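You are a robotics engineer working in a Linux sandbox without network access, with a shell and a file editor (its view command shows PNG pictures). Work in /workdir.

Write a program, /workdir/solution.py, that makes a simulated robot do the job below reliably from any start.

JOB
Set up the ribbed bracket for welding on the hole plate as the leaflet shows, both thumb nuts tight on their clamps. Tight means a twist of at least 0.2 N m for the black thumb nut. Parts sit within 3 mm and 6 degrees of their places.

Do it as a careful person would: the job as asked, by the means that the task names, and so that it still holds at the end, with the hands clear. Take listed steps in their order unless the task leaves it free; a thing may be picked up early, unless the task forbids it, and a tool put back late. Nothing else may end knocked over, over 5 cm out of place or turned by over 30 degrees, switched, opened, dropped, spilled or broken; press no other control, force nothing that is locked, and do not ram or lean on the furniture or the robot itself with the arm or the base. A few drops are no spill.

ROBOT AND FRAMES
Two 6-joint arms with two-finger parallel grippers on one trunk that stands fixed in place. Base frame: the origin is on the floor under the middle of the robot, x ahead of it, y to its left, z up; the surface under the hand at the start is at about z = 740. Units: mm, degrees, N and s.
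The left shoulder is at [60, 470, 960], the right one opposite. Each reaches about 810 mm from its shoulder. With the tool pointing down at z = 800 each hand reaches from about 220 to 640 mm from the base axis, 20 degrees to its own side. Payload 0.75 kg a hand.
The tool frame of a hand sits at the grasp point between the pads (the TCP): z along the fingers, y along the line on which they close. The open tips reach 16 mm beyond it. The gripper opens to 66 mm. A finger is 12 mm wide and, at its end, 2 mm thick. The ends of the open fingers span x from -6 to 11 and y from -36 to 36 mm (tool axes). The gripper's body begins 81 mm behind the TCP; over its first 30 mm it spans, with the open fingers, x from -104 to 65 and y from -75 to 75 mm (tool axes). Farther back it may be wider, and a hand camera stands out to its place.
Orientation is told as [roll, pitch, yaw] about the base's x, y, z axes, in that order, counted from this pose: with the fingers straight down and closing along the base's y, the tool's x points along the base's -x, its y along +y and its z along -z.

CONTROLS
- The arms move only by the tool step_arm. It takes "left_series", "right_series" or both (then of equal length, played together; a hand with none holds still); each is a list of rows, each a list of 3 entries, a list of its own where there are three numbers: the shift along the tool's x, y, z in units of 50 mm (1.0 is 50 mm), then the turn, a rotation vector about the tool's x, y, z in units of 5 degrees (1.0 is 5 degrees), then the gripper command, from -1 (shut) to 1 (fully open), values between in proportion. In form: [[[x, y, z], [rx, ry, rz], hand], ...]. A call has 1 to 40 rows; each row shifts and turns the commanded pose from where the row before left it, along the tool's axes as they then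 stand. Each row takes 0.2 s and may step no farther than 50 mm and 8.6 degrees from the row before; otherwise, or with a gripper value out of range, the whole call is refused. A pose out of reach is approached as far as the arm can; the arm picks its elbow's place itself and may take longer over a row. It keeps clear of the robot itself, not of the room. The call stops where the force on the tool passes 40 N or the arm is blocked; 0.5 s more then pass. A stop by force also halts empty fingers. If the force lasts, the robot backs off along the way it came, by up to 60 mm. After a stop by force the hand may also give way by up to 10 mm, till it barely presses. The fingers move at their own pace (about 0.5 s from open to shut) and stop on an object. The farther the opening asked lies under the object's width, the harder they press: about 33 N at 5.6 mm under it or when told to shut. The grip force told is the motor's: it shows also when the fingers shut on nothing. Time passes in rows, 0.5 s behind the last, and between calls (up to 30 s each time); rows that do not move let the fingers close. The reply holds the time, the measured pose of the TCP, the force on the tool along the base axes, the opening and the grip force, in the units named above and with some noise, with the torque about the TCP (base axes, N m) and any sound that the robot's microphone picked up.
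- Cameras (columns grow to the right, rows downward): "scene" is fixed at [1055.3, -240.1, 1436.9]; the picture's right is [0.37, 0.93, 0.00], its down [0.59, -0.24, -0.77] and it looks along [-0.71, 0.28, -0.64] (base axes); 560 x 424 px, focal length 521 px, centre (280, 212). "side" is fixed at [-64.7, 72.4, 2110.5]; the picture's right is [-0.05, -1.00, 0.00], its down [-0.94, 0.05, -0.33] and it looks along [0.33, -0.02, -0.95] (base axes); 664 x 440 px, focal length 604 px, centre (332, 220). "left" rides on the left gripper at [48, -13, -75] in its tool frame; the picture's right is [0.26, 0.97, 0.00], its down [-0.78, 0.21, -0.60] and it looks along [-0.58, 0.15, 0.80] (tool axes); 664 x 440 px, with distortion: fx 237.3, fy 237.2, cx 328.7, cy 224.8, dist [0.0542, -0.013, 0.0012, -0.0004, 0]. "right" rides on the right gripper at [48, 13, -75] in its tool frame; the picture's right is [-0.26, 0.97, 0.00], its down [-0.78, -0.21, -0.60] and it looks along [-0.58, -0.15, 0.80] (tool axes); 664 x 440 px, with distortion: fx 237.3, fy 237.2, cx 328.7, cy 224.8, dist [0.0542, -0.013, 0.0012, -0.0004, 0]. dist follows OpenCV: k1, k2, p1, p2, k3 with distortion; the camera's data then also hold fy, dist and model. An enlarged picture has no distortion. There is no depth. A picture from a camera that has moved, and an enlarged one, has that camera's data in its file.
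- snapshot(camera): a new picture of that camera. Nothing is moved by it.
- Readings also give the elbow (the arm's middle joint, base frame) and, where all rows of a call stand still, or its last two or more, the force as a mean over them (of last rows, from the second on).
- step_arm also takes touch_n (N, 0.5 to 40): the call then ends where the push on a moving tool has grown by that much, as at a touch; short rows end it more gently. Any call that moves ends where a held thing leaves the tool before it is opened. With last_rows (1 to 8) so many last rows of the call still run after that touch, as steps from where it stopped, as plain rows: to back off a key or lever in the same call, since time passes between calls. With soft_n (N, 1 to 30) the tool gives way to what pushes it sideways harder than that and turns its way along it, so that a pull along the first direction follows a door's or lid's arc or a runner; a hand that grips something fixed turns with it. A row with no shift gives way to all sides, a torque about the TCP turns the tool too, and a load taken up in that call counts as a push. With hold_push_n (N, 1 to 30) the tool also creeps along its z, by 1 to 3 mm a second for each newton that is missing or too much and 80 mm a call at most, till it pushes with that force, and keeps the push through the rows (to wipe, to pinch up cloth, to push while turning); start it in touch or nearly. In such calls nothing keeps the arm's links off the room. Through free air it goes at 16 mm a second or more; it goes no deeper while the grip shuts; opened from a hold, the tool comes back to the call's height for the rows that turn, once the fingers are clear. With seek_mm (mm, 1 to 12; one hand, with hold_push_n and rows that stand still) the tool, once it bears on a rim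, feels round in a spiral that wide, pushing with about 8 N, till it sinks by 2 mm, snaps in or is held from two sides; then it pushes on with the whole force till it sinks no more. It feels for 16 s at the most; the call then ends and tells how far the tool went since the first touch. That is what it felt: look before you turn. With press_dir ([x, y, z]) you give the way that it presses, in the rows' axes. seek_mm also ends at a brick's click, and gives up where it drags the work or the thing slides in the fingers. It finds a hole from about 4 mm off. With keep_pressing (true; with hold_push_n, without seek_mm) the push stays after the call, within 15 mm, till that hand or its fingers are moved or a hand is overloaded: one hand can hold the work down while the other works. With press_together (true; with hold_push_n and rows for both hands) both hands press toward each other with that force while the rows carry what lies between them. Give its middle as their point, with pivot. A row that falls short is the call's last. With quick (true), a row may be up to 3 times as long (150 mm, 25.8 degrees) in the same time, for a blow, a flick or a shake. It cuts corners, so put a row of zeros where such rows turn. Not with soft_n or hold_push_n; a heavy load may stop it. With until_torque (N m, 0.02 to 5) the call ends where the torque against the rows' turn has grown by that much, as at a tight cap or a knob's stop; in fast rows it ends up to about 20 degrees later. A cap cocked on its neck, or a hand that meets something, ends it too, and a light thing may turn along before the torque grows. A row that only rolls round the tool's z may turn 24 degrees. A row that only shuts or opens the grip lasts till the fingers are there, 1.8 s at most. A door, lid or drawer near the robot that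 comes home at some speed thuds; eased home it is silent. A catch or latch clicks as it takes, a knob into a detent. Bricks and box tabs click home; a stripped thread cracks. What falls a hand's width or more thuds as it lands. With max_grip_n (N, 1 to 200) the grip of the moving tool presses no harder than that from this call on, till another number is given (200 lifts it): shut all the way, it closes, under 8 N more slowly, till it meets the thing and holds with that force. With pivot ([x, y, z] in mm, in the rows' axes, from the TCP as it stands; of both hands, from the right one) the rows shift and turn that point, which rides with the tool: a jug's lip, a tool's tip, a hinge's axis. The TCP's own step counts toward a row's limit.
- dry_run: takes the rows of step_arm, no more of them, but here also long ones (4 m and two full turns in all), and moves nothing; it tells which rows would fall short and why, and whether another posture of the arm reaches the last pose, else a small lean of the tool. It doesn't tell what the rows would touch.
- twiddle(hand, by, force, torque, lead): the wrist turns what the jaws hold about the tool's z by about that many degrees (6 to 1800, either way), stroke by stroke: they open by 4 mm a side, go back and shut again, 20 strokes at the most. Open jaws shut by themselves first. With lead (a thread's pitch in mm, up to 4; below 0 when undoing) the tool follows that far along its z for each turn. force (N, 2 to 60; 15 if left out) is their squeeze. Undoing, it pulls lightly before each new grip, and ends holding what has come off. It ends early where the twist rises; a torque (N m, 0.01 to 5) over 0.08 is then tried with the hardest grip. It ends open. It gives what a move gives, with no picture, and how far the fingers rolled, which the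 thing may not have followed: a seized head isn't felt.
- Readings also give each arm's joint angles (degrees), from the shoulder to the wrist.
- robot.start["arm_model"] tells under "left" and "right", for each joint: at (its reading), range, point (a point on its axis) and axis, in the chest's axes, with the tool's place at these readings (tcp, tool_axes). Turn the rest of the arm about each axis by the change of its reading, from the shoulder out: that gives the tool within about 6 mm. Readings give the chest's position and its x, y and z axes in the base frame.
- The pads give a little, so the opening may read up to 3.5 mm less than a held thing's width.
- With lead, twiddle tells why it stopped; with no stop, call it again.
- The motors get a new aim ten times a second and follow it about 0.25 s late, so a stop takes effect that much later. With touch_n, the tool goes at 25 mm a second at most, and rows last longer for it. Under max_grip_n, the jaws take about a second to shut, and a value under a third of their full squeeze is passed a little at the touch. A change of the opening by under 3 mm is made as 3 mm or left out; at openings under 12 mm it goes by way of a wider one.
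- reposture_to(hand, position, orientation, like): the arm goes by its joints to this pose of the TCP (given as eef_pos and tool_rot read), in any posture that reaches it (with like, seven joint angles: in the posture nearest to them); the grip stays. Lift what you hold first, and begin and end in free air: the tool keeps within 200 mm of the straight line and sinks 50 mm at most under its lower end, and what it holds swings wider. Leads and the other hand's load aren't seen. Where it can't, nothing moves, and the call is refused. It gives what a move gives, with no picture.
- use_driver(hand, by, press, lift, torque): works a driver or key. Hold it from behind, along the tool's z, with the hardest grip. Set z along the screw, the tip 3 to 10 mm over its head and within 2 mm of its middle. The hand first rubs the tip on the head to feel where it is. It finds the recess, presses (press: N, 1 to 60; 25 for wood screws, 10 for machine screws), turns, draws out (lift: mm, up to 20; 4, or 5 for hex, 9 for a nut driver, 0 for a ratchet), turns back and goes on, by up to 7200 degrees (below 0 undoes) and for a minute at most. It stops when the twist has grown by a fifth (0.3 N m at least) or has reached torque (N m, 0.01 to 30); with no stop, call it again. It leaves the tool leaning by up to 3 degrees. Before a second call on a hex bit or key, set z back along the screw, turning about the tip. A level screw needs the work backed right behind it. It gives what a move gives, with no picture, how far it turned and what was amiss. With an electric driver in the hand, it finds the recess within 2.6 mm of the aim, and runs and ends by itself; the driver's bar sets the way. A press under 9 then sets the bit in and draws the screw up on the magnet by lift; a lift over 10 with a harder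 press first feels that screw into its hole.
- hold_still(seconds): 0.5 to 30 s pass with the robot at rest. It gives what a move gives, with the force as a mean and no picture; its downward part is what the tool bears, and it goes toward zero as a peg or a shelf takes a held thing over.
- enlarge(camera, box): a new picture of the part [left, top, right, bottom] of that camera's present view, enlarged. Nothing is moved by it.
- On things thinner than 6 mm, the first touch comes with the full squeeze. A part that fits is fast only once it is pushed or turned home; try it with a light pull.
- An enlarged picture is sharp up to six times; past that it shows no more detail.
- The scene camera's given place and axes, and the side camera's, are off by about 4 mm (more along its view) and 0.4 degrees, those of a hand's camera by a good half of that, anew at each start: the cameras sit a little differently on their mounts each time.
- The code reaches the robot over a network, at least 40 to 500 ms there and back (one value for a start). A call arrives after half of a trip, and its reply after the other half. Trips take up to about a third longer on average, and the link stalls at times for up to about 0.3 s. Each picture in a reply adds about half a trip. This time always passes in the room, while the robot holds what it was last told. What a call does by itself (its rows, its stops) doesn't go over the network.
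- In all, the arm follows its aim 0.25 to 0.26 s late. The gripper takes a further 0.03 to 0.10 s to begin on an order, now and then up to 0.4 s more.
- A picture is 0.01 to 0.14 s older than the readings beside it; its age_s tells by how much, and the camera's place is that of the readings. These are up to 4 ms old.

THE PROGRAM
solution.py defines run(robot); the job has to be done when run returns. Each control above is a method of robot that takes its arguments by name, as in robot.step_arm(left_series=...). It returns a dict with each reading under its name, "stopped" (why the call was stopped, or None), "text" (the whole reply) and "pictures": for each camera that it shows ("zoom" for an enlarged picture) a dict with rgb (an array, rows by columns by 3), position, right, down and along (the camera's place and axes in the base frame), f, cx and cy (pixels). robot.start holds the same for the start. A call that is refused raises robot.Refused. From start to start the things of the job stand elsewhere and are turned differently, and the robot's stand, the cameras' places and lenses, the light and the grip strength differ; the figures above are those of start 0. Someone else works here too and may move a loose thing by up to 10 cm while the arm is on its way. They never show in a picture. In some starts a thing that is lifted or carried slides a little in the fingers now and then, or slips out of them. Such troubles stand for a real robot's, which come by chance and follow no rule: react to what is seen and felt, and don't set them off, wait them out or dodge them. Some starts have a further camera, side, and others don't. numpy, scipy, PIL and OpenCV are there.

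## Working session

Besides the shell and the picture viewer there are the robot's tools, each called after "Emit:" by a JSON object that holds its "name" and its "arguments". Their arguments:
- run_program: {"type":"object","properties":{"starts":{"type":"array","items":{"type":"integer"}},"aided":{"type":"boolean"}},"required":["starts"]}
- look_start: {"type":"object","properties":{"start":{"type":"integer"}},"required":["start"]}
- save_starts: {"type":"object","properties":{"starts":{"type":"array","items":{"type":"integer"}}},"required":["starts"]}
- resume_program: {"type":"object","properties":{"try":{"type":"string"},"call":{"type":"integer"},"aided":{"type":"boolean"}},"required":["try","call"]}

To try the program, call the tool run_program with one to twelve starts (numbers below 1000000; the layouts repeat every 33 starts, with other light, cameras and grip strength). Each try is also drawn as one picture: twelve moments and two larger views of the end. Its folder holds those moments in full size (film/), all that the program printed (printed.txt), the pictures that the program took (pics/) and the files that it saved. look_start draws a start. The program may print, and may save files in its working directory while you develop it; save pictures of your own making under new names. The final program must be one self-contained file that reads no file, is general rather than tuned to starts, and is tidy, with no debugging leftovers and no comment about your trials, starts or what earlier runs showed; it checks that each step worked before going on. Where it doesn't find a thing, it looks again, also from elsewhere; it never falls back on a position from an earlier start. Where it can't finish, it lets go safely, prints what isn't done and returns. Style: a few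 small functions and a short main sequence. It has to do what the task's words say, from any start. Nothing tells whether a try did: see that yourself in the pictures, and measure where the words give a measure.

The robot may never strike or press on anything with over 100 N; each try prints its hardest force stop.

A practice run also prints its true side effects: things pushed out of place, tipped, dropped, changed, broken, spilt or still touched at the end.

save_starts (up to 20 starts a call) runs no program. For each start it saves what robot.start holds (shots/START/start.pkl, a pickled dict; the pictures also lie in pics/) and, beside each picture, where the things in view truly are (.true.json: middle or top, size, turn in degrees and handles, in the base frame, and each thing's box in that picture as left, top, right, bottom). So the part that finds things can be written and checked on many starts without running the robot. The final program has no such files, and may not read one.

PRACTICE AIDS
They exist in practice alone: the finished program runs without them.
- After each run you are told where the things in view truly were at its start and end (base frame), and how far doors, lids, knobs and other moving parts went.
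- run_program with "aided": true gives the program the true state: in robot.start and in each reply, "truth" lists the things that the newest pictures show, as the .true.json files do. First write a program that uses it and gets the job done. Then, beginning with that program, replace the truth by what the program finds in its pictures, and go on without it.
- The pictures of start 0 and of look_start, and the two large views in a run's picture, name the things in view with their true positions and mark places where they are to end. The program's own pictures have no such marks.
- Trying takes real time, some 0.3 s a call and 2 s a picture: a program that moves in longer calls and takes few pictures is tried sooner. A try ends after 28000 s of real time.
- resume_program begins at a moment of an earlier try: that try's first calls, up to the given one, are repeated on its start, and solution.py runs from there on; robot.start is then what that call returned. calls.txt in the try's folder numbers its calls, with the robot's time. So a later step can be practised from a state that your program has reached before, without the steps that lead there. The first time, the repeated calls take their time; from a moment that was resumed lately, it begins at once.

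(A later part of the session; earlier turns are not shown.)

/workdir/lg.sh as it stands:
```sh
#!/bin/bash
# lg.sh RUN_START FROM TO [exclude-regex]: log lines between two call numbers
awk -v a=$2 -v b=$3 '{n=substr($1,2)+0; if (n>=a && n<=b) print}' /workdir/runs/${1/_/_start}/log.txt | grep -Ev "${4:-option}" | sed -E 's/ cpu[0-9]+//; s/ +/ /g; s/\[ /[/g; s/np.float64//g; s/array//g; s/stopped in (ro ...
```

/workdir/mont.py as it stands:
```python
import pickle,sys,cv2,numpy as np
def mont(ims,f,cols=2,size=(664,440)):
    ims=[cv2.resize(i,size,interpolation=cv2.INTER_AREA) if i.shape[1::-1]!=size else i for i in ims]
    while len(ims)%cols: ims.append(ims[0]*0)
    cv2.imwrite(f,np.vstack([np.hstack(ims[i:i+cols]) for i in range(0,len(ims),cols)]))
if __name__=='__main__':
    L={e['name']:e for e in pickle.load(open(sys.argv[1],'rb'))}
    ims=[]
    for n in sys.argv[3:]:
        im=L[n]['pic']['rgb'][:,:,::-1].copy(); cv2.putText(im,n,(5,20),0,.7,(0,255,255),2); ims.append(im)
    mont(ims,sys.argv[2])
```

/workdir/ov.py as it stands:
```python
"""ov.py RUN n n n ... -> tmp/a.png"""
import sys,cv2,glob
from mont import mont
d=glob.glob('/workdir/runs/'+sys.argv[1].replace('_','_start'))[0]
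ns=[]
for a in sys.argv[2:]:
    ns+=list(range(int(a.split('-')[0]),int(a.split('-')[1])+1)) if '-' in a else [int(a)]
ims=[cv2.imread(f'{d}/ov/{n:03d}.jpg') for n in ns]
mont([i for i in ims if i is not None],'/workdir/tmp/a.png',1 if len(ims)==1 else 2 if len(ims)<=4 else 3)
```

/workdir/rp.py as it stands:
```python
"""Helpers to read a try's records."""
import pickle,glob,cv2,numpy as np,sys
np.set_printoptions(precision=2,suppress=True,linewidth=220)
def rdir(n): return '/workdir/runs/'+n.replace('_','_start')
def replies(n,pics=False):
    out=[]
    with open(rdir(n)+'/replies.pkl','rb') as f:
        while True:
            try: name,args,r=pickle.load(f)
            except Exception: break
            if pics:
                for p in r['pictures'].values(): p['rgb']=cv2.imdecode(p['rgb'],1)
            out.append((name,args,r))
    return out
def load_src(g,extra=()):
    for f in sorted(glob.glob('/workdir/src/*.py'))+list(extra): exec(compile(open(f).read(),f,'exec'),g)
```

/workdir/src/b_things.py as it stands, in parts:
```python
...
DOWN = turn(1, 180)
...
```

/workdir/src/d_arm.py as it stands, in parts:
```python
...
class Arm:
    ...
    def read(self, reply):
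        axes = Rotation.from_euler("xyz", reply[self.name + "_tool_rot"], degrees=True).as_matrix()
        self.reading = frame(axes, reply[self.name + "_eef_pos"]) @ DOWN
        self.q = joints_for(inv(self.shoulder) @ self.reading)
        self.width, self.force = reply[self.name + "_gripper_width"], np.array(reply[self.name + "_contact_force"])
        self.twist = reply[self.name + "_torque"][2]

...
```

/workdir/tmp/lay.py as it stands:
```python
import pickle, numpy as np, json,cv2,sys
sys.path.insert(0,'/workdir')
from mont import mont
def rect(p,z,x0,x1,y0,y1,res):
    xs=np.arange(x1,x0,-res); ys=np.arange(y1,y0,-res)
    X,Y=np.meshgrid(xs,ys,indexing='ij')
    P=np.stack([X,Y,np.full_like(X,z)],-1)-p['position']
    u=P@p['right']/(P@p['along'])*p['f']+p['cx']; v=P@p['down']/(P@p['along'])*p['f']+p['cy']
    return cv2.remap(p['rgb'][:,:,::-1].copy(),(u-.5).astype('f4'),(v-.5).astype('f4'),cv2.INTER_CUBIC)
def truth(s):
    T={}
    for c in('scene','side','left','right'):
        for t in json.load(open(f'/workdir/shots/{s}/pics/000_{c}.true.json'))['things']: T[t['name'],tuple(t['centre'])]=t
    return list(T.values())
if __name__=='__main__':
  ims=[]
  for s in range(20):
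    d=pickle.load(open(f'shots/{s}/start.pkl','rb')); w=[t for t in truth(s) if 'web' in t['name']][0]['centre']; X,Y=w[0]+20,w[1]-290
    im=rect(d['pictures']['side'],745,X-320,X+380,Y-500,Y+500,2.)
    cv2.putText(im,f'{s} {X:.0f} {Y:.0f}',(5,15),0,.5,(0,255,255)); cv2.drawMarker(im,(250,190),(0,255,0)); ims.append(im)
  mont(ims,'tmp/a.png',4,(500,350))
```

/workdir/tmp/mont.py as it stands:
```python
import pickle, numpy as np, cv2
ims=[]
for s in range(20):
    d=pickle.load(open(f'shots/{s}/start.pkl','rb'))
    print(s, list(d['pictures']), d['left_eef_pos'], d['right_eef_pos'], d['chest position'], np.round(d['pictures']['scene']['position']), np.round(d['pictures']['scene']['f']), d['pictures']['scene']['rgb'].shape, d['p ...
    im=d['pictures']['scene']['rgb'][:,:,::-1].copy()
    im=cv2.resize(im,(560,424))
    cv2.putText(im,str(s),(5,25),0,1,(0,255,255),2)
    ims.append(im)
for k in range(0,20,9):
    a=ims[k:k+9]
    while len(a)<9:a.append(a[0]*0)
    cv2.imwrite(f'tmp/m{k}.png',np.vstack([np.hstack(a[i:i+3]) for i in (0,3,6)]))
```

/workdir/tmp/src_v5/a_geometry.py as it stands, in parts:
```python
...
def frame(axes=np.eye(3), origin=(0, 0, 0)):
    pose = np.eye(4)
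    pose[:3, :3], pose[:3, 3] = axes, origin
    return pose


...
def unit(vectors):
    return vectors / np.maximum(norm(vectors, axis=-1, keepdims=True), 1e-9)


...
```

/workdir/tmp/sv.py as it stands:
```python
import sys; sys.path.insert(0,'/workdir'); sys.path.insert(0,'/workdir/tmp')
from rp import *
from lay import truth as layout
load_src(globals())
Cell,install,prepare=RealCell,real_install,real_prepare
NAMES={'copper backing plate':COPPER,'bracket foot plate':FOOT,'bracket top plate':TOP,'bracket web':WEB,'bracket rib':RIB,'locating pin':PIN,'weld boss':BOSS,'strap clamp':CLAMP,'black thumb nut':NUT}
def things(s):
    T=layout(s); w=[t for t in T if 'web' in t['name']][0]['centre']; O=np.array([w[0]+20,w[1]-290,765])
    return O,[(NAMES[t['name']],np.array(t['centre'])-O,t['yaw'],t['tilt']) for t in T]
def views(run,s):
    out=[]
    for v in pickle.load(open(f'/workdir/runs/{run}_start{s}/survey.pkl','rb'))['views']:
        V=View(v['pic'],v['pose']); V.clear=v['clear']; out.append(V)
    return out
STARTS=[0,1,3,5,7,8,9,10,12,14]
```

```bash
cd /workdir; grep -E "option thumb" runs/026_start14/log.txt | tail -22 | cut -c1-150; W=200 ./lg.sh 026_14 343 356 "option|settle"; python3 ov.py 026_14 110-113,121,122
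```

```text
[74 t155 cpu37] option thumb nut 0.13 [-256.97   25.38   -9.98] [-0.7   0.7  -0.08]
[74 t155 cpu37] option thumb nut 0.13 [-256.47   26.06   -8.79] [-0.7   0.71 -0.08]
[74 t155 cpu37] option thumb nut 0.11 [-255.84    5.     -7.83] [-0.7   0.71 -0.07]
[322 t628 cpu74] option thumb nut 0.75 [-195.78 -197.54  -16.54] [0. 0. 1.]
[322 t628 cpu74] option thumb nut 0.75 [-195.8  -197.55  -16.55] [0. 0. 1.]
[322 t628 cpu74] option thumb nut 0.75 [-195.79 -197.55  -16.55] [0.   0.01 1.  ]
[322 t628 cpu74] option thumb nut 0.26 [-195.71 -197.34  -11.93] [ 0.51 -0.85  0.12]
[322 t628 cpu74] option thumb nut 0.20 [-257.7  -277.25  -21.  ] [0.98 0.18 0.05]
[322 t628 cpu74] option thumb nut 0.15 [-253.04 -239.3   -12.53] [ 0.97 -0.   -0.24]
[322 t628 cpu74] option thumb nut 0.15 [-258.6  -274.64  -20.34] [-1.   -0.01 -0.08]
[322 t628 cpu74] option thumb nut 0.13 [-255.08  -75.88  -10.29] [-0.7  -0.71 -0.01]
[343 t666 cpu77] option thumb nut 0.10 [  -1.05 -124.32   47.54] [0.   0.01 1.  ]
[343 t666 cpu79] option thumb nut 0.52 [ -57.56 -121.5     4.11] [ 0. -0.  1.]
[343 t666 cpu79] option thumb nut 0.51 [ -57.51 -121.48    4.07] [-0. -0.  1.]
[343 t666 cpu79] option thumb nut 0.51 [ -57.54 -121.5     4.16] [ 0. -0.  1.]
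[343 t666 cpu79] option thumb nut 0.20 [ -20.11 -115.57   14.01] [-1.   -0.04  0.03]
[343 t666 cpu79] option thumb nut 0.19 [-35.62 -45.76  19.29] [ 1.   -0.01 -0.01]
[343 t666 cpu79] option thumb nut 0.18 [-32.67 -48.94  22.5 ] [-1.   -0.    0.01]
[343 t666 cpu79] option thumb nut 0.18 [-35.43 -10.38  20.59] [ 1.   -0.01 -0.01]
[343 t666 cpu79] option thumb nut 0.17 [ 34.69 -55.83   8.33] [-0.98  0.01 -0.2 ]
[343 t666 cpu79] option thumb nut 0.16 [  21.2  -116.33   10.88] [-0.99  0.01 -0.15]
[343 t666 cpu79] option thumb nut 0.10 [  -1.01 -124.39   47.5 ] [0.   0.01 1.  ]
[343 t666] plan thumb nut 5.91 ('right', 'fit', ([0., 0., 11.]), 27.4, 35, 35)
[345 t676] close thumb nut #110 score 0.58 n168 [-0.7 -0.65 0.41 0. 0.17 0. ]
[348 t682] gripped right 26.40 27.40 [0.55 0.19 0.41 0.1 -0.1 -0.14]
[350 t684] held thumb nut #111 score 0.52 n142 [0.86 0.11 -0.63 -0.04 -0.26 0.04]
[350 t684] held thumb nut #112 score 0.53 n141 [0.89 0.11 -0.65 -0.04 -0.26 0.08]
[350 t684] held thumb nut #113 score 0.26 n118 [-12.09 -1.99 7.31 2.5 -13.58 0.54]
[350 t684] leg thumb nut 2.47 fit
[352 t688] register right #114 score 0.77 n1083 [-0.11 0.21 0.26 0.04 -0.07 -0.01]
[352 t688] held thumb nut #115 score 0.56 n138 [0.32 0.54 -0.53 0.56 -0.42 -0.02]
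[352 t688] held thumb nut #116 score 0.58 n138 [0.3 0.44 -0.47 0.82 -0.62 -0.04]
[352 t688] held thumb nut #117 score 0.54 n115 [-4.78 -12.09 7.6 12.04 -3.61 1.25]
[354 t691] register right #118 score 0.76 n1023 [-0.41 -0.18 -0.2 -0.03 0.01 -0. ]
[354 t691] held thumb nut #119 score 0.59 n138 [0.12 0.43 -0.45 1.04 -0.53 0. ]
[354 t691] held thumb nut #120 score 0.60 n139 [0.2 0.63 -0.59 0.9 -0.64 -0. ]
[355 t694] nut 3.40 16 0 [1.02 0.23 -4.25 0.37 -0.53 -0.11]
[356 t697] wind -0.05 0.12 26.40 [-1.11 -0.96 -4.17 -0.06 0.33 -0.13]Traceback (most recent call last):
  File "/workdir/ov.py", line 7, in <module>
    ns+=list(range(int(a.split('-')[0]),int(a.split('-')[1])+1)) if '-' in a else [int(a)]
                                        ~~~^^^^^^^^^^^^^^^^^
ValueError: invalid literal for int() with base 10: '113,121,122'
```

View /workdir/tmp/a.png

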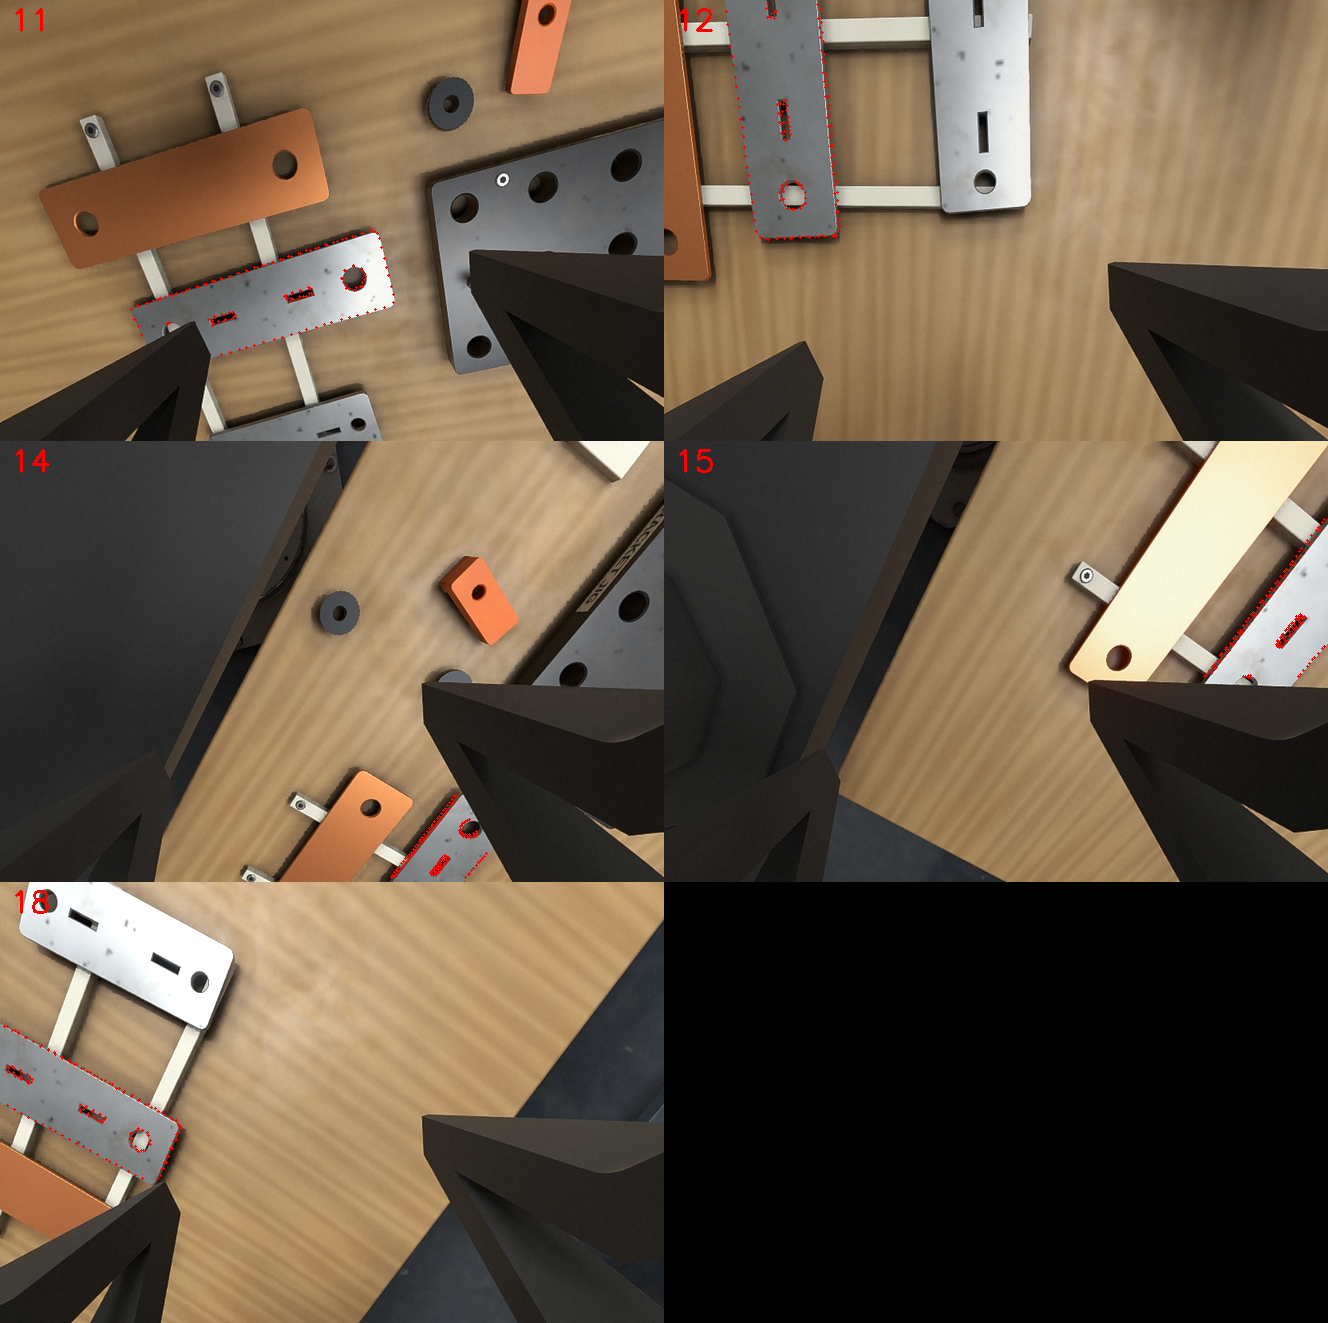

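```bash
cd /workdir; python3 ov.py 026_14 107 110 111 115 119 122; cat tmp/harvest.py tmp/h1.py | head -70
```

```text
"""harvest.py RUN_START...: replays a try exactly with its own solution.py; saves every fit with its view and the truth."""
import sys,os,pickle,re,cv2,numpy as np
sys.path.insert(0,'/workdir')
from rp import replies,rdir
def go(n):
    src=open(rdir(n)+'/solution.py').read()
    G={'__name__':'sol'}; exec(src,G)
    R=replies(n)
    dec=lambda r: dict(r,pictures={k:dict(p,rgb=cv2.imdecode(p['rgb'],1)) for k,p in r['pictures'].items()})
    class Robot:
        Refused=KeyError; i=0; start=dec(R[0][2]); truth=None
        def __getattr__(s,name):
            def call(**k):
                s.i+=1
                if s.i>=len(R): raise EOFError
                assert R[s.i][0]==name,(s.i,name,R[s.i][0])
                s.truth=R[s.i][2].get('truth') or s.truth
                return dec(R[s.i][2])
            return call
    robot=Robot(); out=[]; cells=[]
    def note(what,*a):
        if len(a)>2 and isinstance(a[1],G['Fit']) :
            G['DEV']['n']+=1
            if what in('held','confirm','close'):
                name,found,view,bodies,*others=a; cell=cells[0]
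                arm=min(cell.arms,key=lambda a:np.linalg.norm((a.pose@a.mount-view.pose)[:3,3]))
                nm=lambda s:next((k.name for k,_ in G['LEAFLET'] if k.shape is s),'hole')
                out.append(dict(n=G['DEV']['n'],what=what,name=name,call=robot.i,prior=bodies[0][1],motion=found.motion,score=found.score,tool=arm.pose,arm=arm.name,
                    rgb=cv2.imencode('.png',view.rgb)[1],f=view.f,centre=view.centre,cam=view.pose,clear=cv2.imencode('.png',view.clear)[1],others=[(nm(s),p) for s,p in others[0]],truth=robot.truth,hold=arm.hold,width=arm.width))
    for k in('trace','checkpoint','say'): G[k]=lambda *a:None
    G['note']=note; G['truth']=lambda k:''
    def Cell(r): cells.append(G['RealCell'](r)); return cells[0]
    G.update(Cell=Cell,prepare=G['real_prepare'],identify=G['real_identify'])
    body=G['run'].__closure__[0].cell_contents
    try: body(robot)
    except (EOFError,AssertionError,G['Mishap']) as e: print('ended',repr(e))
    print(n,robot.i,len(R),len(out))
    pickle.dump(out,open(rdir(n)+'/fits.pkl','wb'))
for n in sys.argv[1:]: go(n)
exec(open('/workdir/tmp/sv.py').read())
KN={k.name:k for k,_ in LEAFLET}
def boxmid(kind): return (kind.shape.corners.min(0)+kind.shape.corners.max(0))/2
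def load(n):
    F=pickle.load(open(rdir(n)+'/fits.pkl','rb')); O,_=things(int(n.split('_')[1]))
    for f in F:
        k=f['kind']=KN[f['name']]; f['pose']=f['motion']@f['prior']; c=apply(f['pose'],boxmid(k))
        ts=[t for t in f['truth'] if NAMES.get(t['name']) is k]
        t=min(ts,key=lambda t:norm(np.array(t['centre'])-O-c)) if ts else None
        f['tc']=None if t is None else np.array(t['centre'])-O; f['tt']=t and t['tilt']; f['tz']=t and np.array(t['foot_top_z'])-765; f['c']=c
    return F
if __name__=='__main__':
  for n in sys.argv[2:]:
    print('==',n)
    for f in load(n):
        if f['what']=='held' and f['tc'] is not None and sys.argv[1] in f['name']:
            print(f"{f['n']:3d} {f['name'][:6]} s{f['score']:.2f} z{f['tc'][2]:4.0f} true-in-tool",apply(inv(f['tool']),f['tc']).round(1),'tilt',f['tt'],f"est {angle(f['pose'][:3,2],UP):.1f}",'err(tool)',(f['tool'][:3,:3].T@(f['c']-f['tc'])).round(1))
```

View /workdir/tmp/a.png

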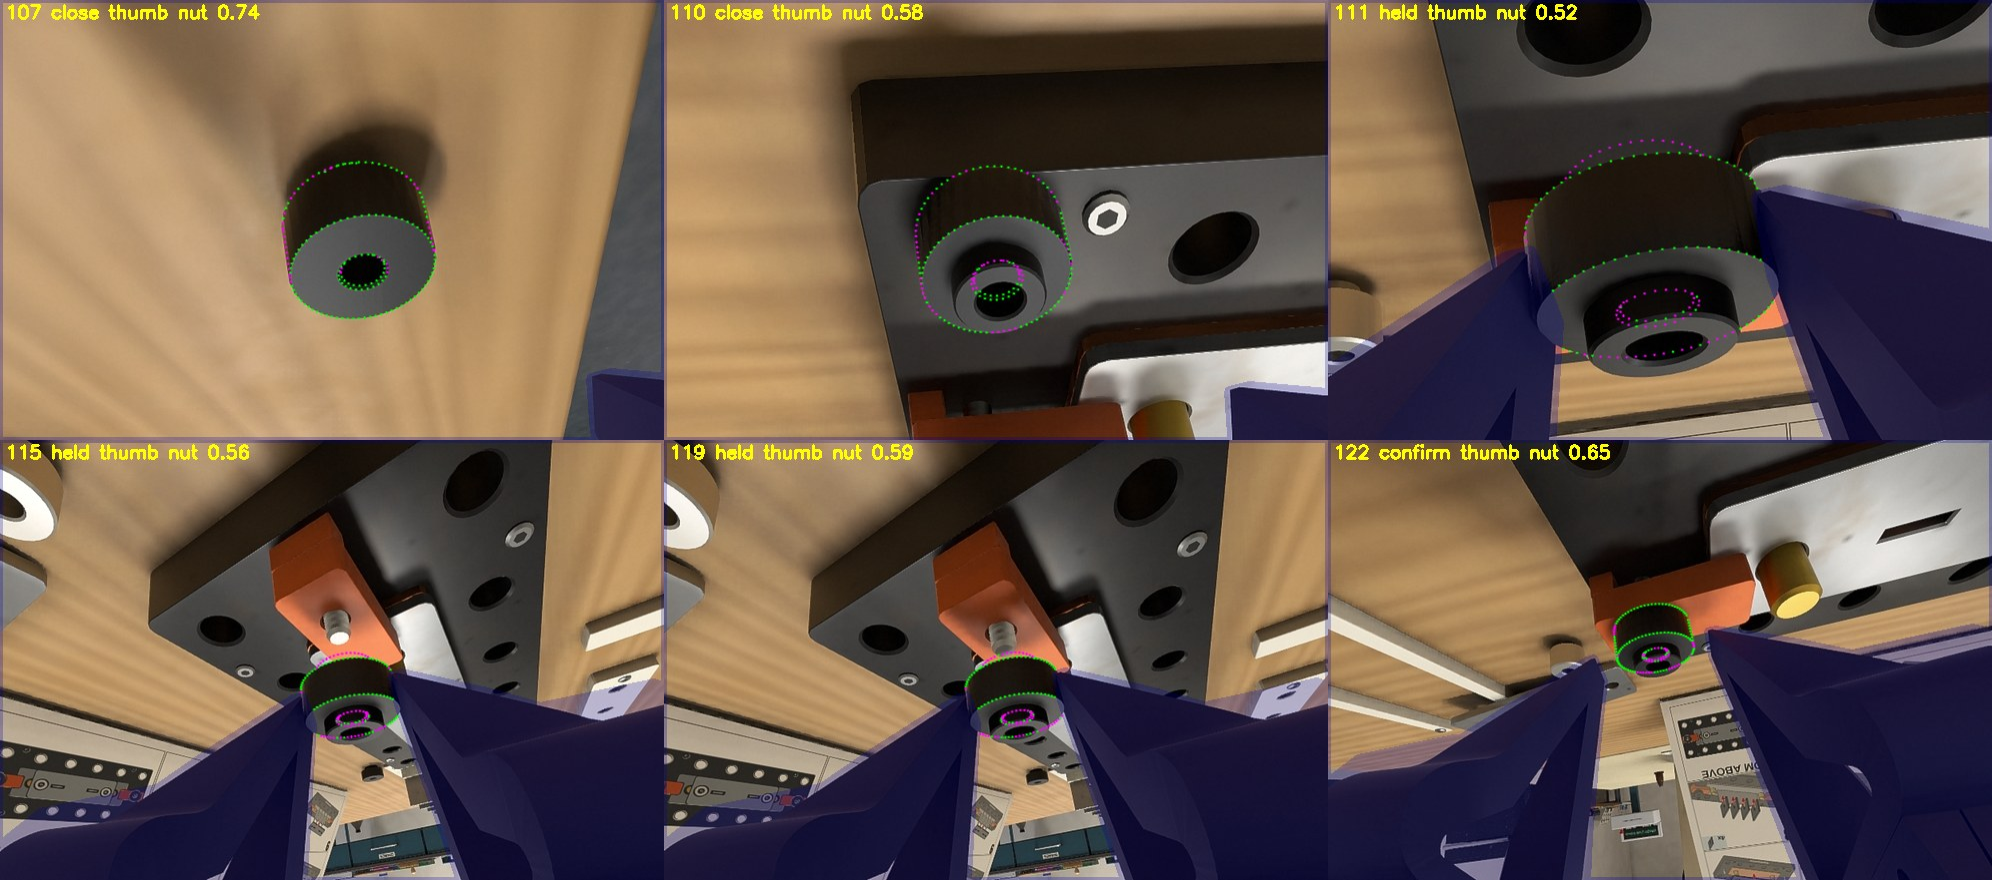

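```bash
cd /workdir; W=200 ./lg.sh 026_1 745 885 "option|settle|register|held|sink"; cat src/z_debug.py
```

```text
[747 t1382] confirm rib #288 score 0.74 n260 [0.24 0.03 0.15 0.16 0.09 0.05]
[747 t1382] confirmed rib [0.29 0.2 ] <[0, 48, 34] y-180.0 t0> <[0, 17, 34] y180.0 t0> <[0, -16, 34] y180.0 t0> <[0, -48, 34] y180.0 t0>
[747 t1382] CHECKPOINT top plate call 747
[747 t1382] tow top plate right [201.47 -369.97 -18.25] [14.27 -4.64 0. ] 40
[750 t1423] close top plate #289 score 0.83 n340 [1.27 0.65 -0.75 0.68 -0.03 0.41]
[753 t1429] probe [-0.11 0.19 -3.23 0.18 0.08 -0. ]
[754 t1430] towed [13.5 -2.2 -1.18 -0.04 0.29 0.3 ]
[755 t1432] towed [13.69 -2.24 -1.12 0.1 0.13 0.48]
[756 t1433] towed [14.66 -2.2 -1.18 0.16 0.18 0.83]
[769 t1450] tow top plate right [167.93 -262.29 -18.86] [-29.39 -40.45 0. ] 30
[771 t1487] close top plate #290 score 0.73 n631 [0.07 0.18 -0.41 -0.29 0.1 -0.11]
[774 t1492] probe [-1.88 -0.36 -4.57 -0.26 0.76 0.3 ]
[775 t1496] towed [-31.04 -28.32 -0.4 -0.07 0.49 0.88]
[776 t1497] towed [-30.86 -28.54 -0.71 0.35 0.76 1.42]
[777 t1499] towed [-30.4 -28.78 -0.76 0.54 0.75 2.63]
[786 t1515] tow top plate right [165.04 -267.71 -18.53] [-40.45 -29.39 0. ] 30
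[788 t1547] close top plate #291 score 0.73 n354 [0.66 -0.75 -0.99 -0.03 -0.15 0.07]
[791 t1553] probe [-0.45 -0.56 -4.13 -0.11 0.04 0.1 ]
[792 t1556] towed [-41.39 -19.68 -0.59 0.07 0.18 0.82]
[793 t1558] towed [-41.16 -20.3 -1.08 0.56 0.4 1.02]
[794 t1559] towed [-41.1 -20.39 -1.03 0.35 0.46 2.21]
[803 t1572] tow top plate right [165.25 -268.4 -18.26] [-40.45 -29.39 0. ] 30
[805 t1605] close top plate #292 score 0.74 n349 [0.17 -0.99 -1.44 -0.33 0.39 0.02]
[810 t1612] probe [-1.25 -0.2 -3.82 -0.05 0.3 0.03]
[811 t1616] towed [-42.1 -21.53 -0.71 0.09 0.34 0.97]
[812 t1617] towed [-41.96 -21.98 -0.99 0.44 0.59 1.21]
[813 t1619] towed [-41.8 -22.1 -1.14 0.47 0.89 1.88]
[822 t1631] tow top plate right [165.16 -269.58 -18.27] [-40.45 -29.39 0. ] 30
[824 t1664] close top plate #293 score 0.73 n351 [0.26 -0.74 -1.17 -0.26 0.28 -0.03]
[827 t1670] probe [-0.93 -0.52 -4.06 -0.21 0.23 -0.01]
[828 t1673] towed [-40.91 -20.38 -0.93 0.27 0.2 0.73]
[829 t1675] towed [-40.93 -20.53 -1.16 0.35 0.39 0.92]
[830 t1676] towed [-40.89 -20.81 -1.23 0.47 0.27 1.83]
[839 t1689] tow top plate right [206.39 -381.18 -18.79] [-49.96 -68.77 0. ] 40
[841 t1722] close top plate #294 score 0.82 n333 [0.14 -0.32 -0.74 0.09 0.01 0.04]
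[845 t1728] probe [-0.27 -0.9 -3.28 0.04 0.3 0.06]
[846 t1733] towed [-45.99 -51.4 1.39 0.35 -0.13 1.51]
[847 t1735] towed [-46.24 -53.62 1.2 0.19 -0.23 2.52]
[848 t1737] towed [-49.45 -68.85 1.21 0.38 -0.21 2.54]
[857 t1749] tow top plate right [158.33 -446.07 -18.68] [-80.84 -26.27 0. ] 30
[859 t1782] close top plate #295 score 0.74 n530 [-0.29 -0.69 -1.4 -0.11 0.13 -0.08]
[862 t1787] probe [-0.58 0.3 -3.77 0.2 0.17 0.14]
[863 t1792] towed [-76.7 -16.74 1.53 0.09 -0.16 0.86]
[864 t1794] towed [-79.95 -19.3 1.69 0.31 -0.17 1.37]
[865 t1796] towed [-80.22 -20.88 1.42 0.45 0.03 2.06]
[874 t1808] plan top plate 6.28 ('right', 'fit', ([0., 0., 3.]), 56, 20, 20)
[876 t1814] close top plate #296 score 0.71 n554 [0.62 -0.51 -0.92 -0.81 0.05 0.04]
[880 t1821] gripped right 55.80 56 [1.57 -1.06 0.23 -0.12 -0.57 -0.22]
[884 t1825] leg top plate 0.53 fit


# ================================================================ development only
import os, pickle, time, traceback
cv2.setNumThreads(1)
LOG, TRACE, DEV = [], [], dict(n=0, robot=None, draw=True)


def say(*a):
    r = DEV["robot"]
    text = " ".join(np.array2string(np.asarray(x), precision=2, suppress_small=True, max_line_width=200).replace("\n", "") if isinstance(x, np.ndarray)
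                    else f"{x:.2f}" if isinstance(x, float) else str(x) for x in a)
    with open("log.txt", "a") as f:
        f.write(f"[{r.calls if r else 0} t{r.t if r else 0:.0f} cpu{time.process_time():.0f}] {text}\n")


def overlay(view, bodies, others=()):
    im = view.rgb[:, :, ::-1].copy()
    im[view.clear == 0] = im[view.clear == 0] * 0.75 + np.array([40, 0, 0])
    state = RANDOM.bit_generator.state
    pts, px, n = visible_edges(view, bodies, others, 900)
    RANDOM.bit_generator.state = state
    if len(px):
        o, s = view.nearest_edges(px, n, 2.0)
        for p, oo, ss in zip(px, o, s):
            cv2.circle(im, tuple((p * 16).astype(int)), 9, (0, 255, 0) if ss > .3 and abs(oo) < .8 else (255, 0, 255), -1, cv2.LINE_AA, 4)
    return im


def note(what, *a):
    if len(a) > 2 and isinstance(a[1], Fit):
        name, found, view, bodies, *others = a
        DEV["n"] += 1
        say(what, name, f"#{DEV['n']} score {found.score:.2f} n{found.count}", found.spread @ found.step)
        if DEV["draw"]:
            im = overlay(view, [(s, found.motion @ p) for s, p in bodies], others[0] if others else ())
            cv2.putText(im, f"{DEV['n']} {what} {name} {found.score:.2f}", (5, 18), 0, .6, (0, 255, 255), 2)
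            os.makedirs("ov", exist_ok=True)
            cv2.imwrite(f"ov/{DEV['n']:03d}.jpg", im, [cv2.IMWRITE_JPEG_QUALITY, 88])
    else:
        say(what, *a)


def trace(arm, before, path, free):
    TRACE.append(dict(arm=arm.name, before=before, path=path, free=free, q=arm.q, load=arm.load, trim=arm.trim.copy(),
                      force=arm.force, t=DEV["robot"].t))


def truth(kind):
    r = DEV["robot"]
    key = kind.name.split()[0 if "plate" in kind.name else -1]
    return " ".join(f"<{np.subtract(t['centre'], r.origin).round().astype(int).tolist()} y{t.get('yaw')} t{t.get('tilt')}>" for t in r.truth or [] if key in t["name"])


import ctypes, fcntl
LIBC, real_identify = ctypes.CDLL("libc.so.6"), identify


def identify(*a):
    while not DEV.get("lock") and DEV["robot"]:
        for k in range(3):
            f = open(f"/tmp/slot{k}", "w")
            try:
                fcntl.flock(f, fcntl.LOCK_EX | fcntl.LOCK_NB)
                DEV["lock"] = f
                break
            except OSError:
                f.close()
        else:
            LIBC.malloc_trim(0)
            import select
            select.select([], [], [], 1.0)
    return real_identify(*a)


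MOST_FAILURES = 4
real_prepare, real_install, RealCell = prepare, install, Cell


def Cell(robot):
    return restore(robot) if resuming(robot) else RealCell(robot)


def install(cell, kind, place):
    if not any(part.kind is kind and part.place is not None and np.allclose(part.place, place) for part in cell.parts):
        checkpoint(cell, kind.name)
        try:
            real_install(cell, kind, place)
        except Mishap as mishap:
            if kind not in (NUT, RIB, BOSS, CLAMP) or not DEV.get("go on", True):
                raise
            say("SKIPPED", mishap)
            print("SKIPPED", mishap)
            recover(cell, True)
            for part in cell.parts:
                part.failures = 0
                if part.kind is kind and part.place is None and part.pose is not None and engaged(part, place):
                    part.place = place


def prepare(cell):
    if not resuming(cell.robot):
        real_prepare(cell)


class Recorder:
    """Passes calls on and keeps the replies, so that a try can be replayed without the robot."""

    def __init__(self, robot, calls=0):
        self.inner, self.start, self.Refused, self.calls, self.t, self.truth = robot, robot.start, robot.Refused, calls, 0, None
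        self.file, self.origin = open("replies.pkl", "wb"), np.zeros(3)
        self.keep("start", {}, robot.start)

    def keep(self, name, args, reply):
        slim = dict(reply)
        slim["pictures"] = {k: dict(p, rgb=cv2.imencode(".png", p["rgb"], [cv2.IMWRITE_PNG_COMPRESSION, 1])[1]) for k, p in reply.get("pictures", {}).items()}
        pickle.dump((name, args, slim), self.file)
        self.file.flush()
        self.t = reply.get("t", self.t)
        self.truth = reply.get("truth") or self.truth
        for t in self.truth or []:
            if "web" in t["name"] and not self.origin.any():
                self.origin = np.r_[np.add(t["centre"][:2], (20, -290)), 765]

    def __getattr__(self, name):
        def call(**args):
            if DEV.get("lock"):
                DEV.pop("lock").close()
            LIBC.malloc_trim(0)
            reply = getattr(self.inner, name)(**args)
            self.calls += 1
            self.keep(name, args, reply)
            if reply.get("stopped"):
                say("STOPPED", name, reply["stopped"])
            for line in reply.get("text", "").splitlines():
                if "sound" in line or "heard" in line or "out of reach" in line:
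                    say("SOUND", line)
            return reply
        return call


def develop(body):
    def run(robot):
        DEV["robot"] = robot = Recorder(robot)
        try:
            body(robot)
        except Exception:
            say(traceback.format_exc())
            print(traceback.format_exc()[-600:])
        pickle.dump(TRACE, open("trace.pkl", "wb"))
        say("end")
    return run


ARM_STATE = "base command hold first_hold errors covariance trim opening load checked_at in_step mount told_mount".split()


def checkpoint(cell, label):
    r = DEV["robot"]
    kinds = {k.name: k for k, _ in LEAFLET}
    state = dict(t=r.t, pos=cell.arms[0].reading[:3, 3] + cell.arms[1].reading[:3, 3], lenses=cell.robot.start["pictures"],
                 arms=[dict({k: getattr(a, k) for k in ARM_STATE}, part=a.part and cell.parts.index(a.part),
                            grasp=a.grasp and dict(a.grasp.__dict__)) for a in cell.arms],
                 parts=[(p.pose, p.place, p.failures, p.tight) for p in cell.parts], label=label, origin=r.origin)
    state["lenses"] = {k: dict(p, rgb=np.zeros(p["rgb"].shape[:2] + (0,))) for k, p in state["lenses"].items()}
    pickle.dump(state, open(f"state_{r.t:.1f}.pkl", "wb"))
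    say("CHECKPOINT", label, "call", r.calls)
    pickle.dump(TRACE, open("trace.pkl", "wb"))


def resuming(robot):
    return robot.start["t"] > 1


def restore(robot):
    import glob
    where = np.add(robot.start["left_eef_pos"], robot.start["right_eef_pos"])
    files = [f for f in glob.glob("/workdir/runs/*/state_*.pkl") if abs(float(f.split("state_")[1][:-4]) - robot.start["t"]) < 3]
    states = [pickle.load(open(f, "rb")) for f in sorted(files, key=lambda f: -os.path.getmtime(f))]
    state = min(states, key=lambda s: round(norm(s["pos"] - where), 1))
    say("RESUMED", state["label"], state["t"], robot.start["t"], norm(state["pos"] - where))
    robot.start = dict(robot.start, pictures=state["lenses"])
    cell = RealCell(robot)
    for p, (p.pose, p.place, p.failures, p.tight) in zip(cell.parts, state["parts"]):
        pass
    for arm, s in zip(cell.arms, state["arms"]):
        arm.__dict__.update(s)
        arm.part = None if s["part"] is None else cell.parts[s["part"]]
        if s["grasp"]:
            arm.grasp = copy.copy(PIN.grasps[0])
            arm.grasp.__dict__.update(s["grasp"])
    DEV["state"], robot.origin = state, state["origin"]
    return cell
```

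```bash
cd /workdir; export OMP_NUM_THREADS=1; cat rp.py; cat > tmp/g3.py <<'E'
exec(open('/workdir/tmp/sv.py').read())
import re,glob
for n in sys.argv[1:]:
    L=open(rdir(n)+'/log.txt').read().splitlines(); R=replies(n)
    for i,l in enumerate(L):
        m=re.match(r'\[(\d+).*\] tow (.*) (left|right) \[(.*)\] \[(.*)\] (\d+)',l)
        if m:
            pr=next((x for x in L[i:] if '] probe' in x),None)
            if not pr: continue
            c=int(pr[1:].split()[0]); r=R[c][2]; h=m[3]
            T=frame(Rotation.from_euler('xyz',r[h+'_tool_rot'],degrees=True).as_matrix(),r[h+'_eef_pos'])@DOWN
            pull=np.array(m[5].split(),float); u=unit(pull)
            key=m[2].split()[0 if 'plate' in m[2] else -1]
            def tr(c):
                for k in range(c,len(R)):
                    t=[x for x in R[k][2].get('truth') or [] if key in x['name']]
                    if t: return [np.array(x['centre']) for x in t]
            a,b=tr(c-6),tr(c+8)
            print(n,c,m[2],pull,'in tool',(T[:3,:3].T@u).round(2),'x up',T[2,0].round(2),'moved',[(y-x).round()[:2] for x,y in zip(a,b)], [R[k][2][h+'_contact_force'] for k in range(c,c+4)])
E
python3 tmp/g3.py 026_1 026_11 026_14 $(grep -l "] probe" runs/02[345]*/log.txt | sed -E 's/runs.(...)_start([0-9]+).*/\1_\2/')
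```

```text
"""Helpers to read a try's records."""
import pickle,glob,cv2,numpy as np,sys
np.set_printoptions(precision=2,suppress=True,linewidth=220)
def rdir(n): return '/workdir/runs/'+n.replace('_','_start')
def replies(n,pics=False):
    out=[]
    with open(rdir(n)+'/replies.pkl','rb') as f:
        while True:
            try: name,args,r=pickle.load(f)
            except Exception: break
            if pics:
                for p in r['pictures'].values(): p['rgb']=cv2.imdecode(p['rgb'],1)
            out.append((name,args,r))
    return out
def load_src(g,extra=()):
    for f in sorted(glob.glob('/workdir/src/*.py'))+list(extra): exec(compile(open(f).read(),f,'exec'),g)
026_1 753 top plate [14.27 -4.64  0.  ] in tool [0.63 0.55 0.55] x up 0.66 moved [array([ 8., -4.])] [[-9.3, 1.3, 8.9], [-19.0, 3.9, 15.0], [-17.0, 4.0, 13.9], [-19.3, 4.4, 15.0]]
026_1 774 top plate [-29.39 -40.45   0.  ] in tool [ 0.52 -0.8  -0.31] x up -0.49 moved [array([-3., -5.])] [[-10.0, -0.9, 10.4], [14.8, 4.2, 0.4], [-15.7, 3.6, 13.4], [-21.0, 6.0, 17.9]]
026_1 791 top plate [-40.45 -29.39   0.  ] in tool [-0.85  0.09 -0.52] x up 0.52 moved [array([-1., -1.])] [[-8.6, -0.5, 7.5], [17.4, 1.9, -2.3], [-12.2, 4.3, 12.1], [-11.5, 6.1, 9.5]]
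026_1 810 top plate [-40.45 -29.39   0.  ] in tool [-0.85  0.1  -0.51] x up 0.51 moved [array([-1., -2.])] [[-13.0, 0.6, 8.4], [17.8, 1.3, -2.3], [-12.7, 3.3, 11.5], [-17.3, 4.6, 13.9]]
026_1 827 top plate [-40.45 -29.39   0.  ] in tool [-0.85  0.1  -0.51] x up 0.51 moved [array([-1., -1.])] [[-19.7, -0.7, 8.7], [17.2, 2.9, -3.0], [-11.6, 3.4, 10.8], [-10.5, 6.4, 9.4]]
026_1 845 top plate [-49.96 -68.77   0.  ] in tool [-0.58  0.63 -0.51] x up 0.66 moved [array([-24., -61.])] [[-16.3, 2.9, 11.8], [13.7, -0.7, -1.4], [-3.7, 6.7, 12.0], [-8.1, 8.7, 12.7]]
026_1 862 top plate [-80.84 -26.27   0.  ] in tool [-0.85  0.04 -0.52] x up 0.52 moved [array([-43., -34.])] [[-9.4, 2.4, 7.8], [14.1, -2.7, -1.6], [13.1, -1.1, -0.6], [-10.6, 8.8, 12.2]]
026_11 79 strap clamp [ -9.27 -28.53   0.  ] in tool [ 0.56 -0.46 -0.69] x up -0.76 moved [array([0., 0.]), array([ -9., -30.])] [[-15.3, -5.7, 12.3], [15.3, 7.2, -6.5], [-7.3, -2.6, 7.8], [14.1, 7.0, -7.4]]
026_14 763 top plate [-85.   0.   0.] in tool [-0.78  0.1  -0.62] x up 0.61 moved [array([-31., -32.])] [[-6.8, -4.0, 6.4], [12.3, 6.2, -3.9], [-10.1, -7.4, 13.8], [-12.0, -8.0, 11.5]]
025_1 63 thumb nut [ 26.27 -80.84   0.  ] in tool [-0.03 -1.    0.04] x up -0.76 moved [array([ 1., -5.]), array([0., 0.])] [[-12.3, -10.8, 10.9], [13.8, 11.4, -11.4], [-12.5, -8.4, 9.3], [-2.0, -1.7, -5.2]]
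025_1 221 thumb nut [ 26.27 -80.84   0.  ] in tool [ 0.35 -0.88 -0.31] x up -0.65 moved [array([0., 1.]), array([0., 0.])] [[-13.6, -8.3, 8.6], [14.6, 7.3, -8.2], [-21.2, -8.7, 4.8], [5.5, 2.4, -7.2]]
025_1 249 thumb nut [ 26.27 -80.84   0.  ] in tool [ 0.34 -0.89 -0.31] x up -0.65 moved [array([ 46., -73.]), array([0., 0.])] [[-9.2, -4.7, 10.1], [16.0, 10.3, -3.5], [-1.8, 3.2, 8.8], [-8.2, -2.1, 4.4]]
025_14 829 top plate [-47.55  15.45   0.  ] in tool [ 0.71  0.46 -0.53] x up -0.63 moved [array([-2., -8.])] [[-10.3, -5.5, 7.4], [15.4, 7.3, -3.3], [-6.0, -3.9, 10.8], [-5.2, -5.5, 9.2]]
025_2 740 top plate [-50.   0.   0.] in tool [ 0.94  0.05 -0.35] x up -0.35 moved [array([-21.,  -8.])] [[-5.6, -0.9, 6.6], [16.7, 2.6, -3.8], [-13.2, -1.7, 7.4], [-14.5, -2.5, 8.6]]
```

```bash
cd /workdir; for s in 1 5 7 14; do echo == $s; grep -E "STOPPED|SOUND" runs/026_start$s/log.txt | sed -E 's/ cpu[0-9]+//' | cut -c1-90; done; W=200 ./lg.sh 026_14 750 830 "option|settle|register|held"; cat tmp/q2.py
```

```text
== 1
[888 t1830] STOPPED step_arm stopped in row 3 (right hand): the force on the tool passed i
== 5
[132 t327] STOPPED step_arm stopped in row 2 (right hand): the force on the tool passed it
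[134 t330] STOPPED step_arm stopped in row 2 (right hand): the force on the tool passed it
[211 t475] STOPPED step_arm stopped in row 7 (left hand): the held thing left the tool; th
[566 t1326] STOPPED step_arm stopped in row 9 (right hand): the held thing left the tool; 
== 7
[169 t366] STOPPED step_arm stopped in row 2 (right hand): the force on the tool passed it
[495 t1060] STOPPED step_arm stopped in row 7 (left hand): the force on the tool passed it
== 14
[148 t318] STOPPED step_arm stopped in row 2 (left hand): the force on the tool passed its
[203 t407] STOPPED step_arm stopped in row 2 (left hand): the force on the tool passed its
[206 t411] STOPPED step_arm stopped in row 3 (left hand): the force on the tool passed its
[212 t418] STOPPED step_arm stopped in row 3 (left hand): the force on the tool passed its
[214 t420] STOPPED step_arm stopped in row 2 (left hand): the force on the tool passed its
[265 t511] STOPPED step_arm stopped in row 4 (left hand): the held thing left the tool; th
[331 t648] STOPPED step_arm stopped in row 13 (right hand): the held thing left the tool; 
[783 t1478] STOPPED step_arm stopped in row 4 (right hand): the force on the tool passed i
[784 t1480] STOPPED step_arm stopped in row 4 (right hand): the force on the tool passed i
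[786 t1482] STOPPED step_arm stopped in row 2 (right hand): the force on the tool passed i
[788 t1485] STOPPED step_arm stopped in row 5 (right hand): the force on the tool passed i
[791 t1489] STOPPED step_arm stopped in row 2 (right hand): the force on the tool passed i
[797 t1498] STOPPED step_arm stopped in row 3 (right hand): the force on the tool passed i
[798 t1500] STOPPED step_arm stopped in row 5 (right hand): the force on the tool passed i
[799 t1501] STOPPED step_arm stopped in row 5 (right hand): the force on the tool passed i
[754 t1414] confirm rib #267 score 0.77 n411 [0.19 0.04 0.07 0.33 0.05 0.07]
[754 t1414] confirmed rib [0.28 0.11] <[0, 48, 34] y0.0 t0> <[0, 16, 34] y0.0 t0> <[0, -16, 34] y0.0 t0> <[-1, -48, 34] y0.0 t0>
[754 t1414] CHECKPOINT top plate call 754
[754 t1414] tow top plate right [123.36 -297.83 -4.49] [-85. 0. 0.] 40
[757 t1428] close top plate #268 score 0.80 n374 [-0.63 0.85 -0.91 0.37 0.2 -0.01]
[763 t1438] probe [-1.27 -0.71 -6.17 -0.03 0.02 -0.24]
[764 t1442] towed [-84.87 -5.13 -4.26 -0.1 0.59 -0.32]
[765 t1444] towed [-84.92 -3.54 -4.78 -0.24 0.58 -0.85]
[766 t1446] towed [-84.33 1.99 -3.7 -0.56 0.6 -0.73]
[775 t1459] plan top plate 22.02 ('right', 'set down', ([-7., 0., 3.]), 56, 30, 30)
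[777 t1468] close top plate #269 score 0.79 n372 [1. -0.28 -0.61 0.11 -0.37 -0.03]
[782 t1476] gripped right 55.40 56 [0.13 0.37 0.8 -0.04 -0.07 0.15]
[783 t1478] STOPPED step_arm row 4 40N
[784 t1480] STOPPED step_arm row 4 40N
[786 t1482] STOPPED step_arm row 2 40N
[788 t1485] STOPPED step_arm row 5 40N
[788 t1485] MISHAP the right arm was stopped: row 5 40N
[791 t1489] STOPPED step_arm row 2 40N
[795 t1494] leg top plate 17.38 set down
[797 t1498] STOPPED step_arm row 3 40N
[798 t1500] STOPPED step_arm row 5 40N
[799 t1501] STOPPED step_arm row 5 40N
[807 t1529] plan top plate 9.88 ('left', 'fit', ([-7., 0., 3.]), 56, 45, 45)
[812 t1541] close top plate #270 score 0.81 n332 [0.1 -0.78 -0.92 -0.63 0.47 0.26]
[818 t1551] gripped left 55.40 56 [2.47 -1.7 0.78 -0.71 -0.2 0.25]
[820 t1553] leg top plate 3.48 fit
exec(open('/workdir/tmp/sv.py').read())
import sys
n,a,b,hand=sys.argv[1],int(sys.argv[2]),int(sys.argv[3]),sys.argv[4]
f=open(rdir(n)+'/replies.pkl','rb'); i=0
side=1 if hand=='left' else -1
while True:
    try: name,args,r=pickle.load(f)
    except EOFError: break
    if a<=i<=b:
        axes=Rotation.from_euler("xyz", r[hand + "_tool_rot"], degrees=True).as_matrix() if hand+'_tool_rot' in r else None
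        if axes is not None:
            q=joints_for(inv(shift(60,470*side,960))@frame(axes,r[hand+'_eef_pos'])@DOWN)
            rows=args.get(hand+'_series',[])
            print(i,name,len(rows),'q',q.round(1),'pos',np.round(r[hand+'_eef_pos']),'F',r[hand+'_contact_force'],'w',r[hand+'_gripper_width'],(r['stopped'] or '')[:18])
    i+=1
```

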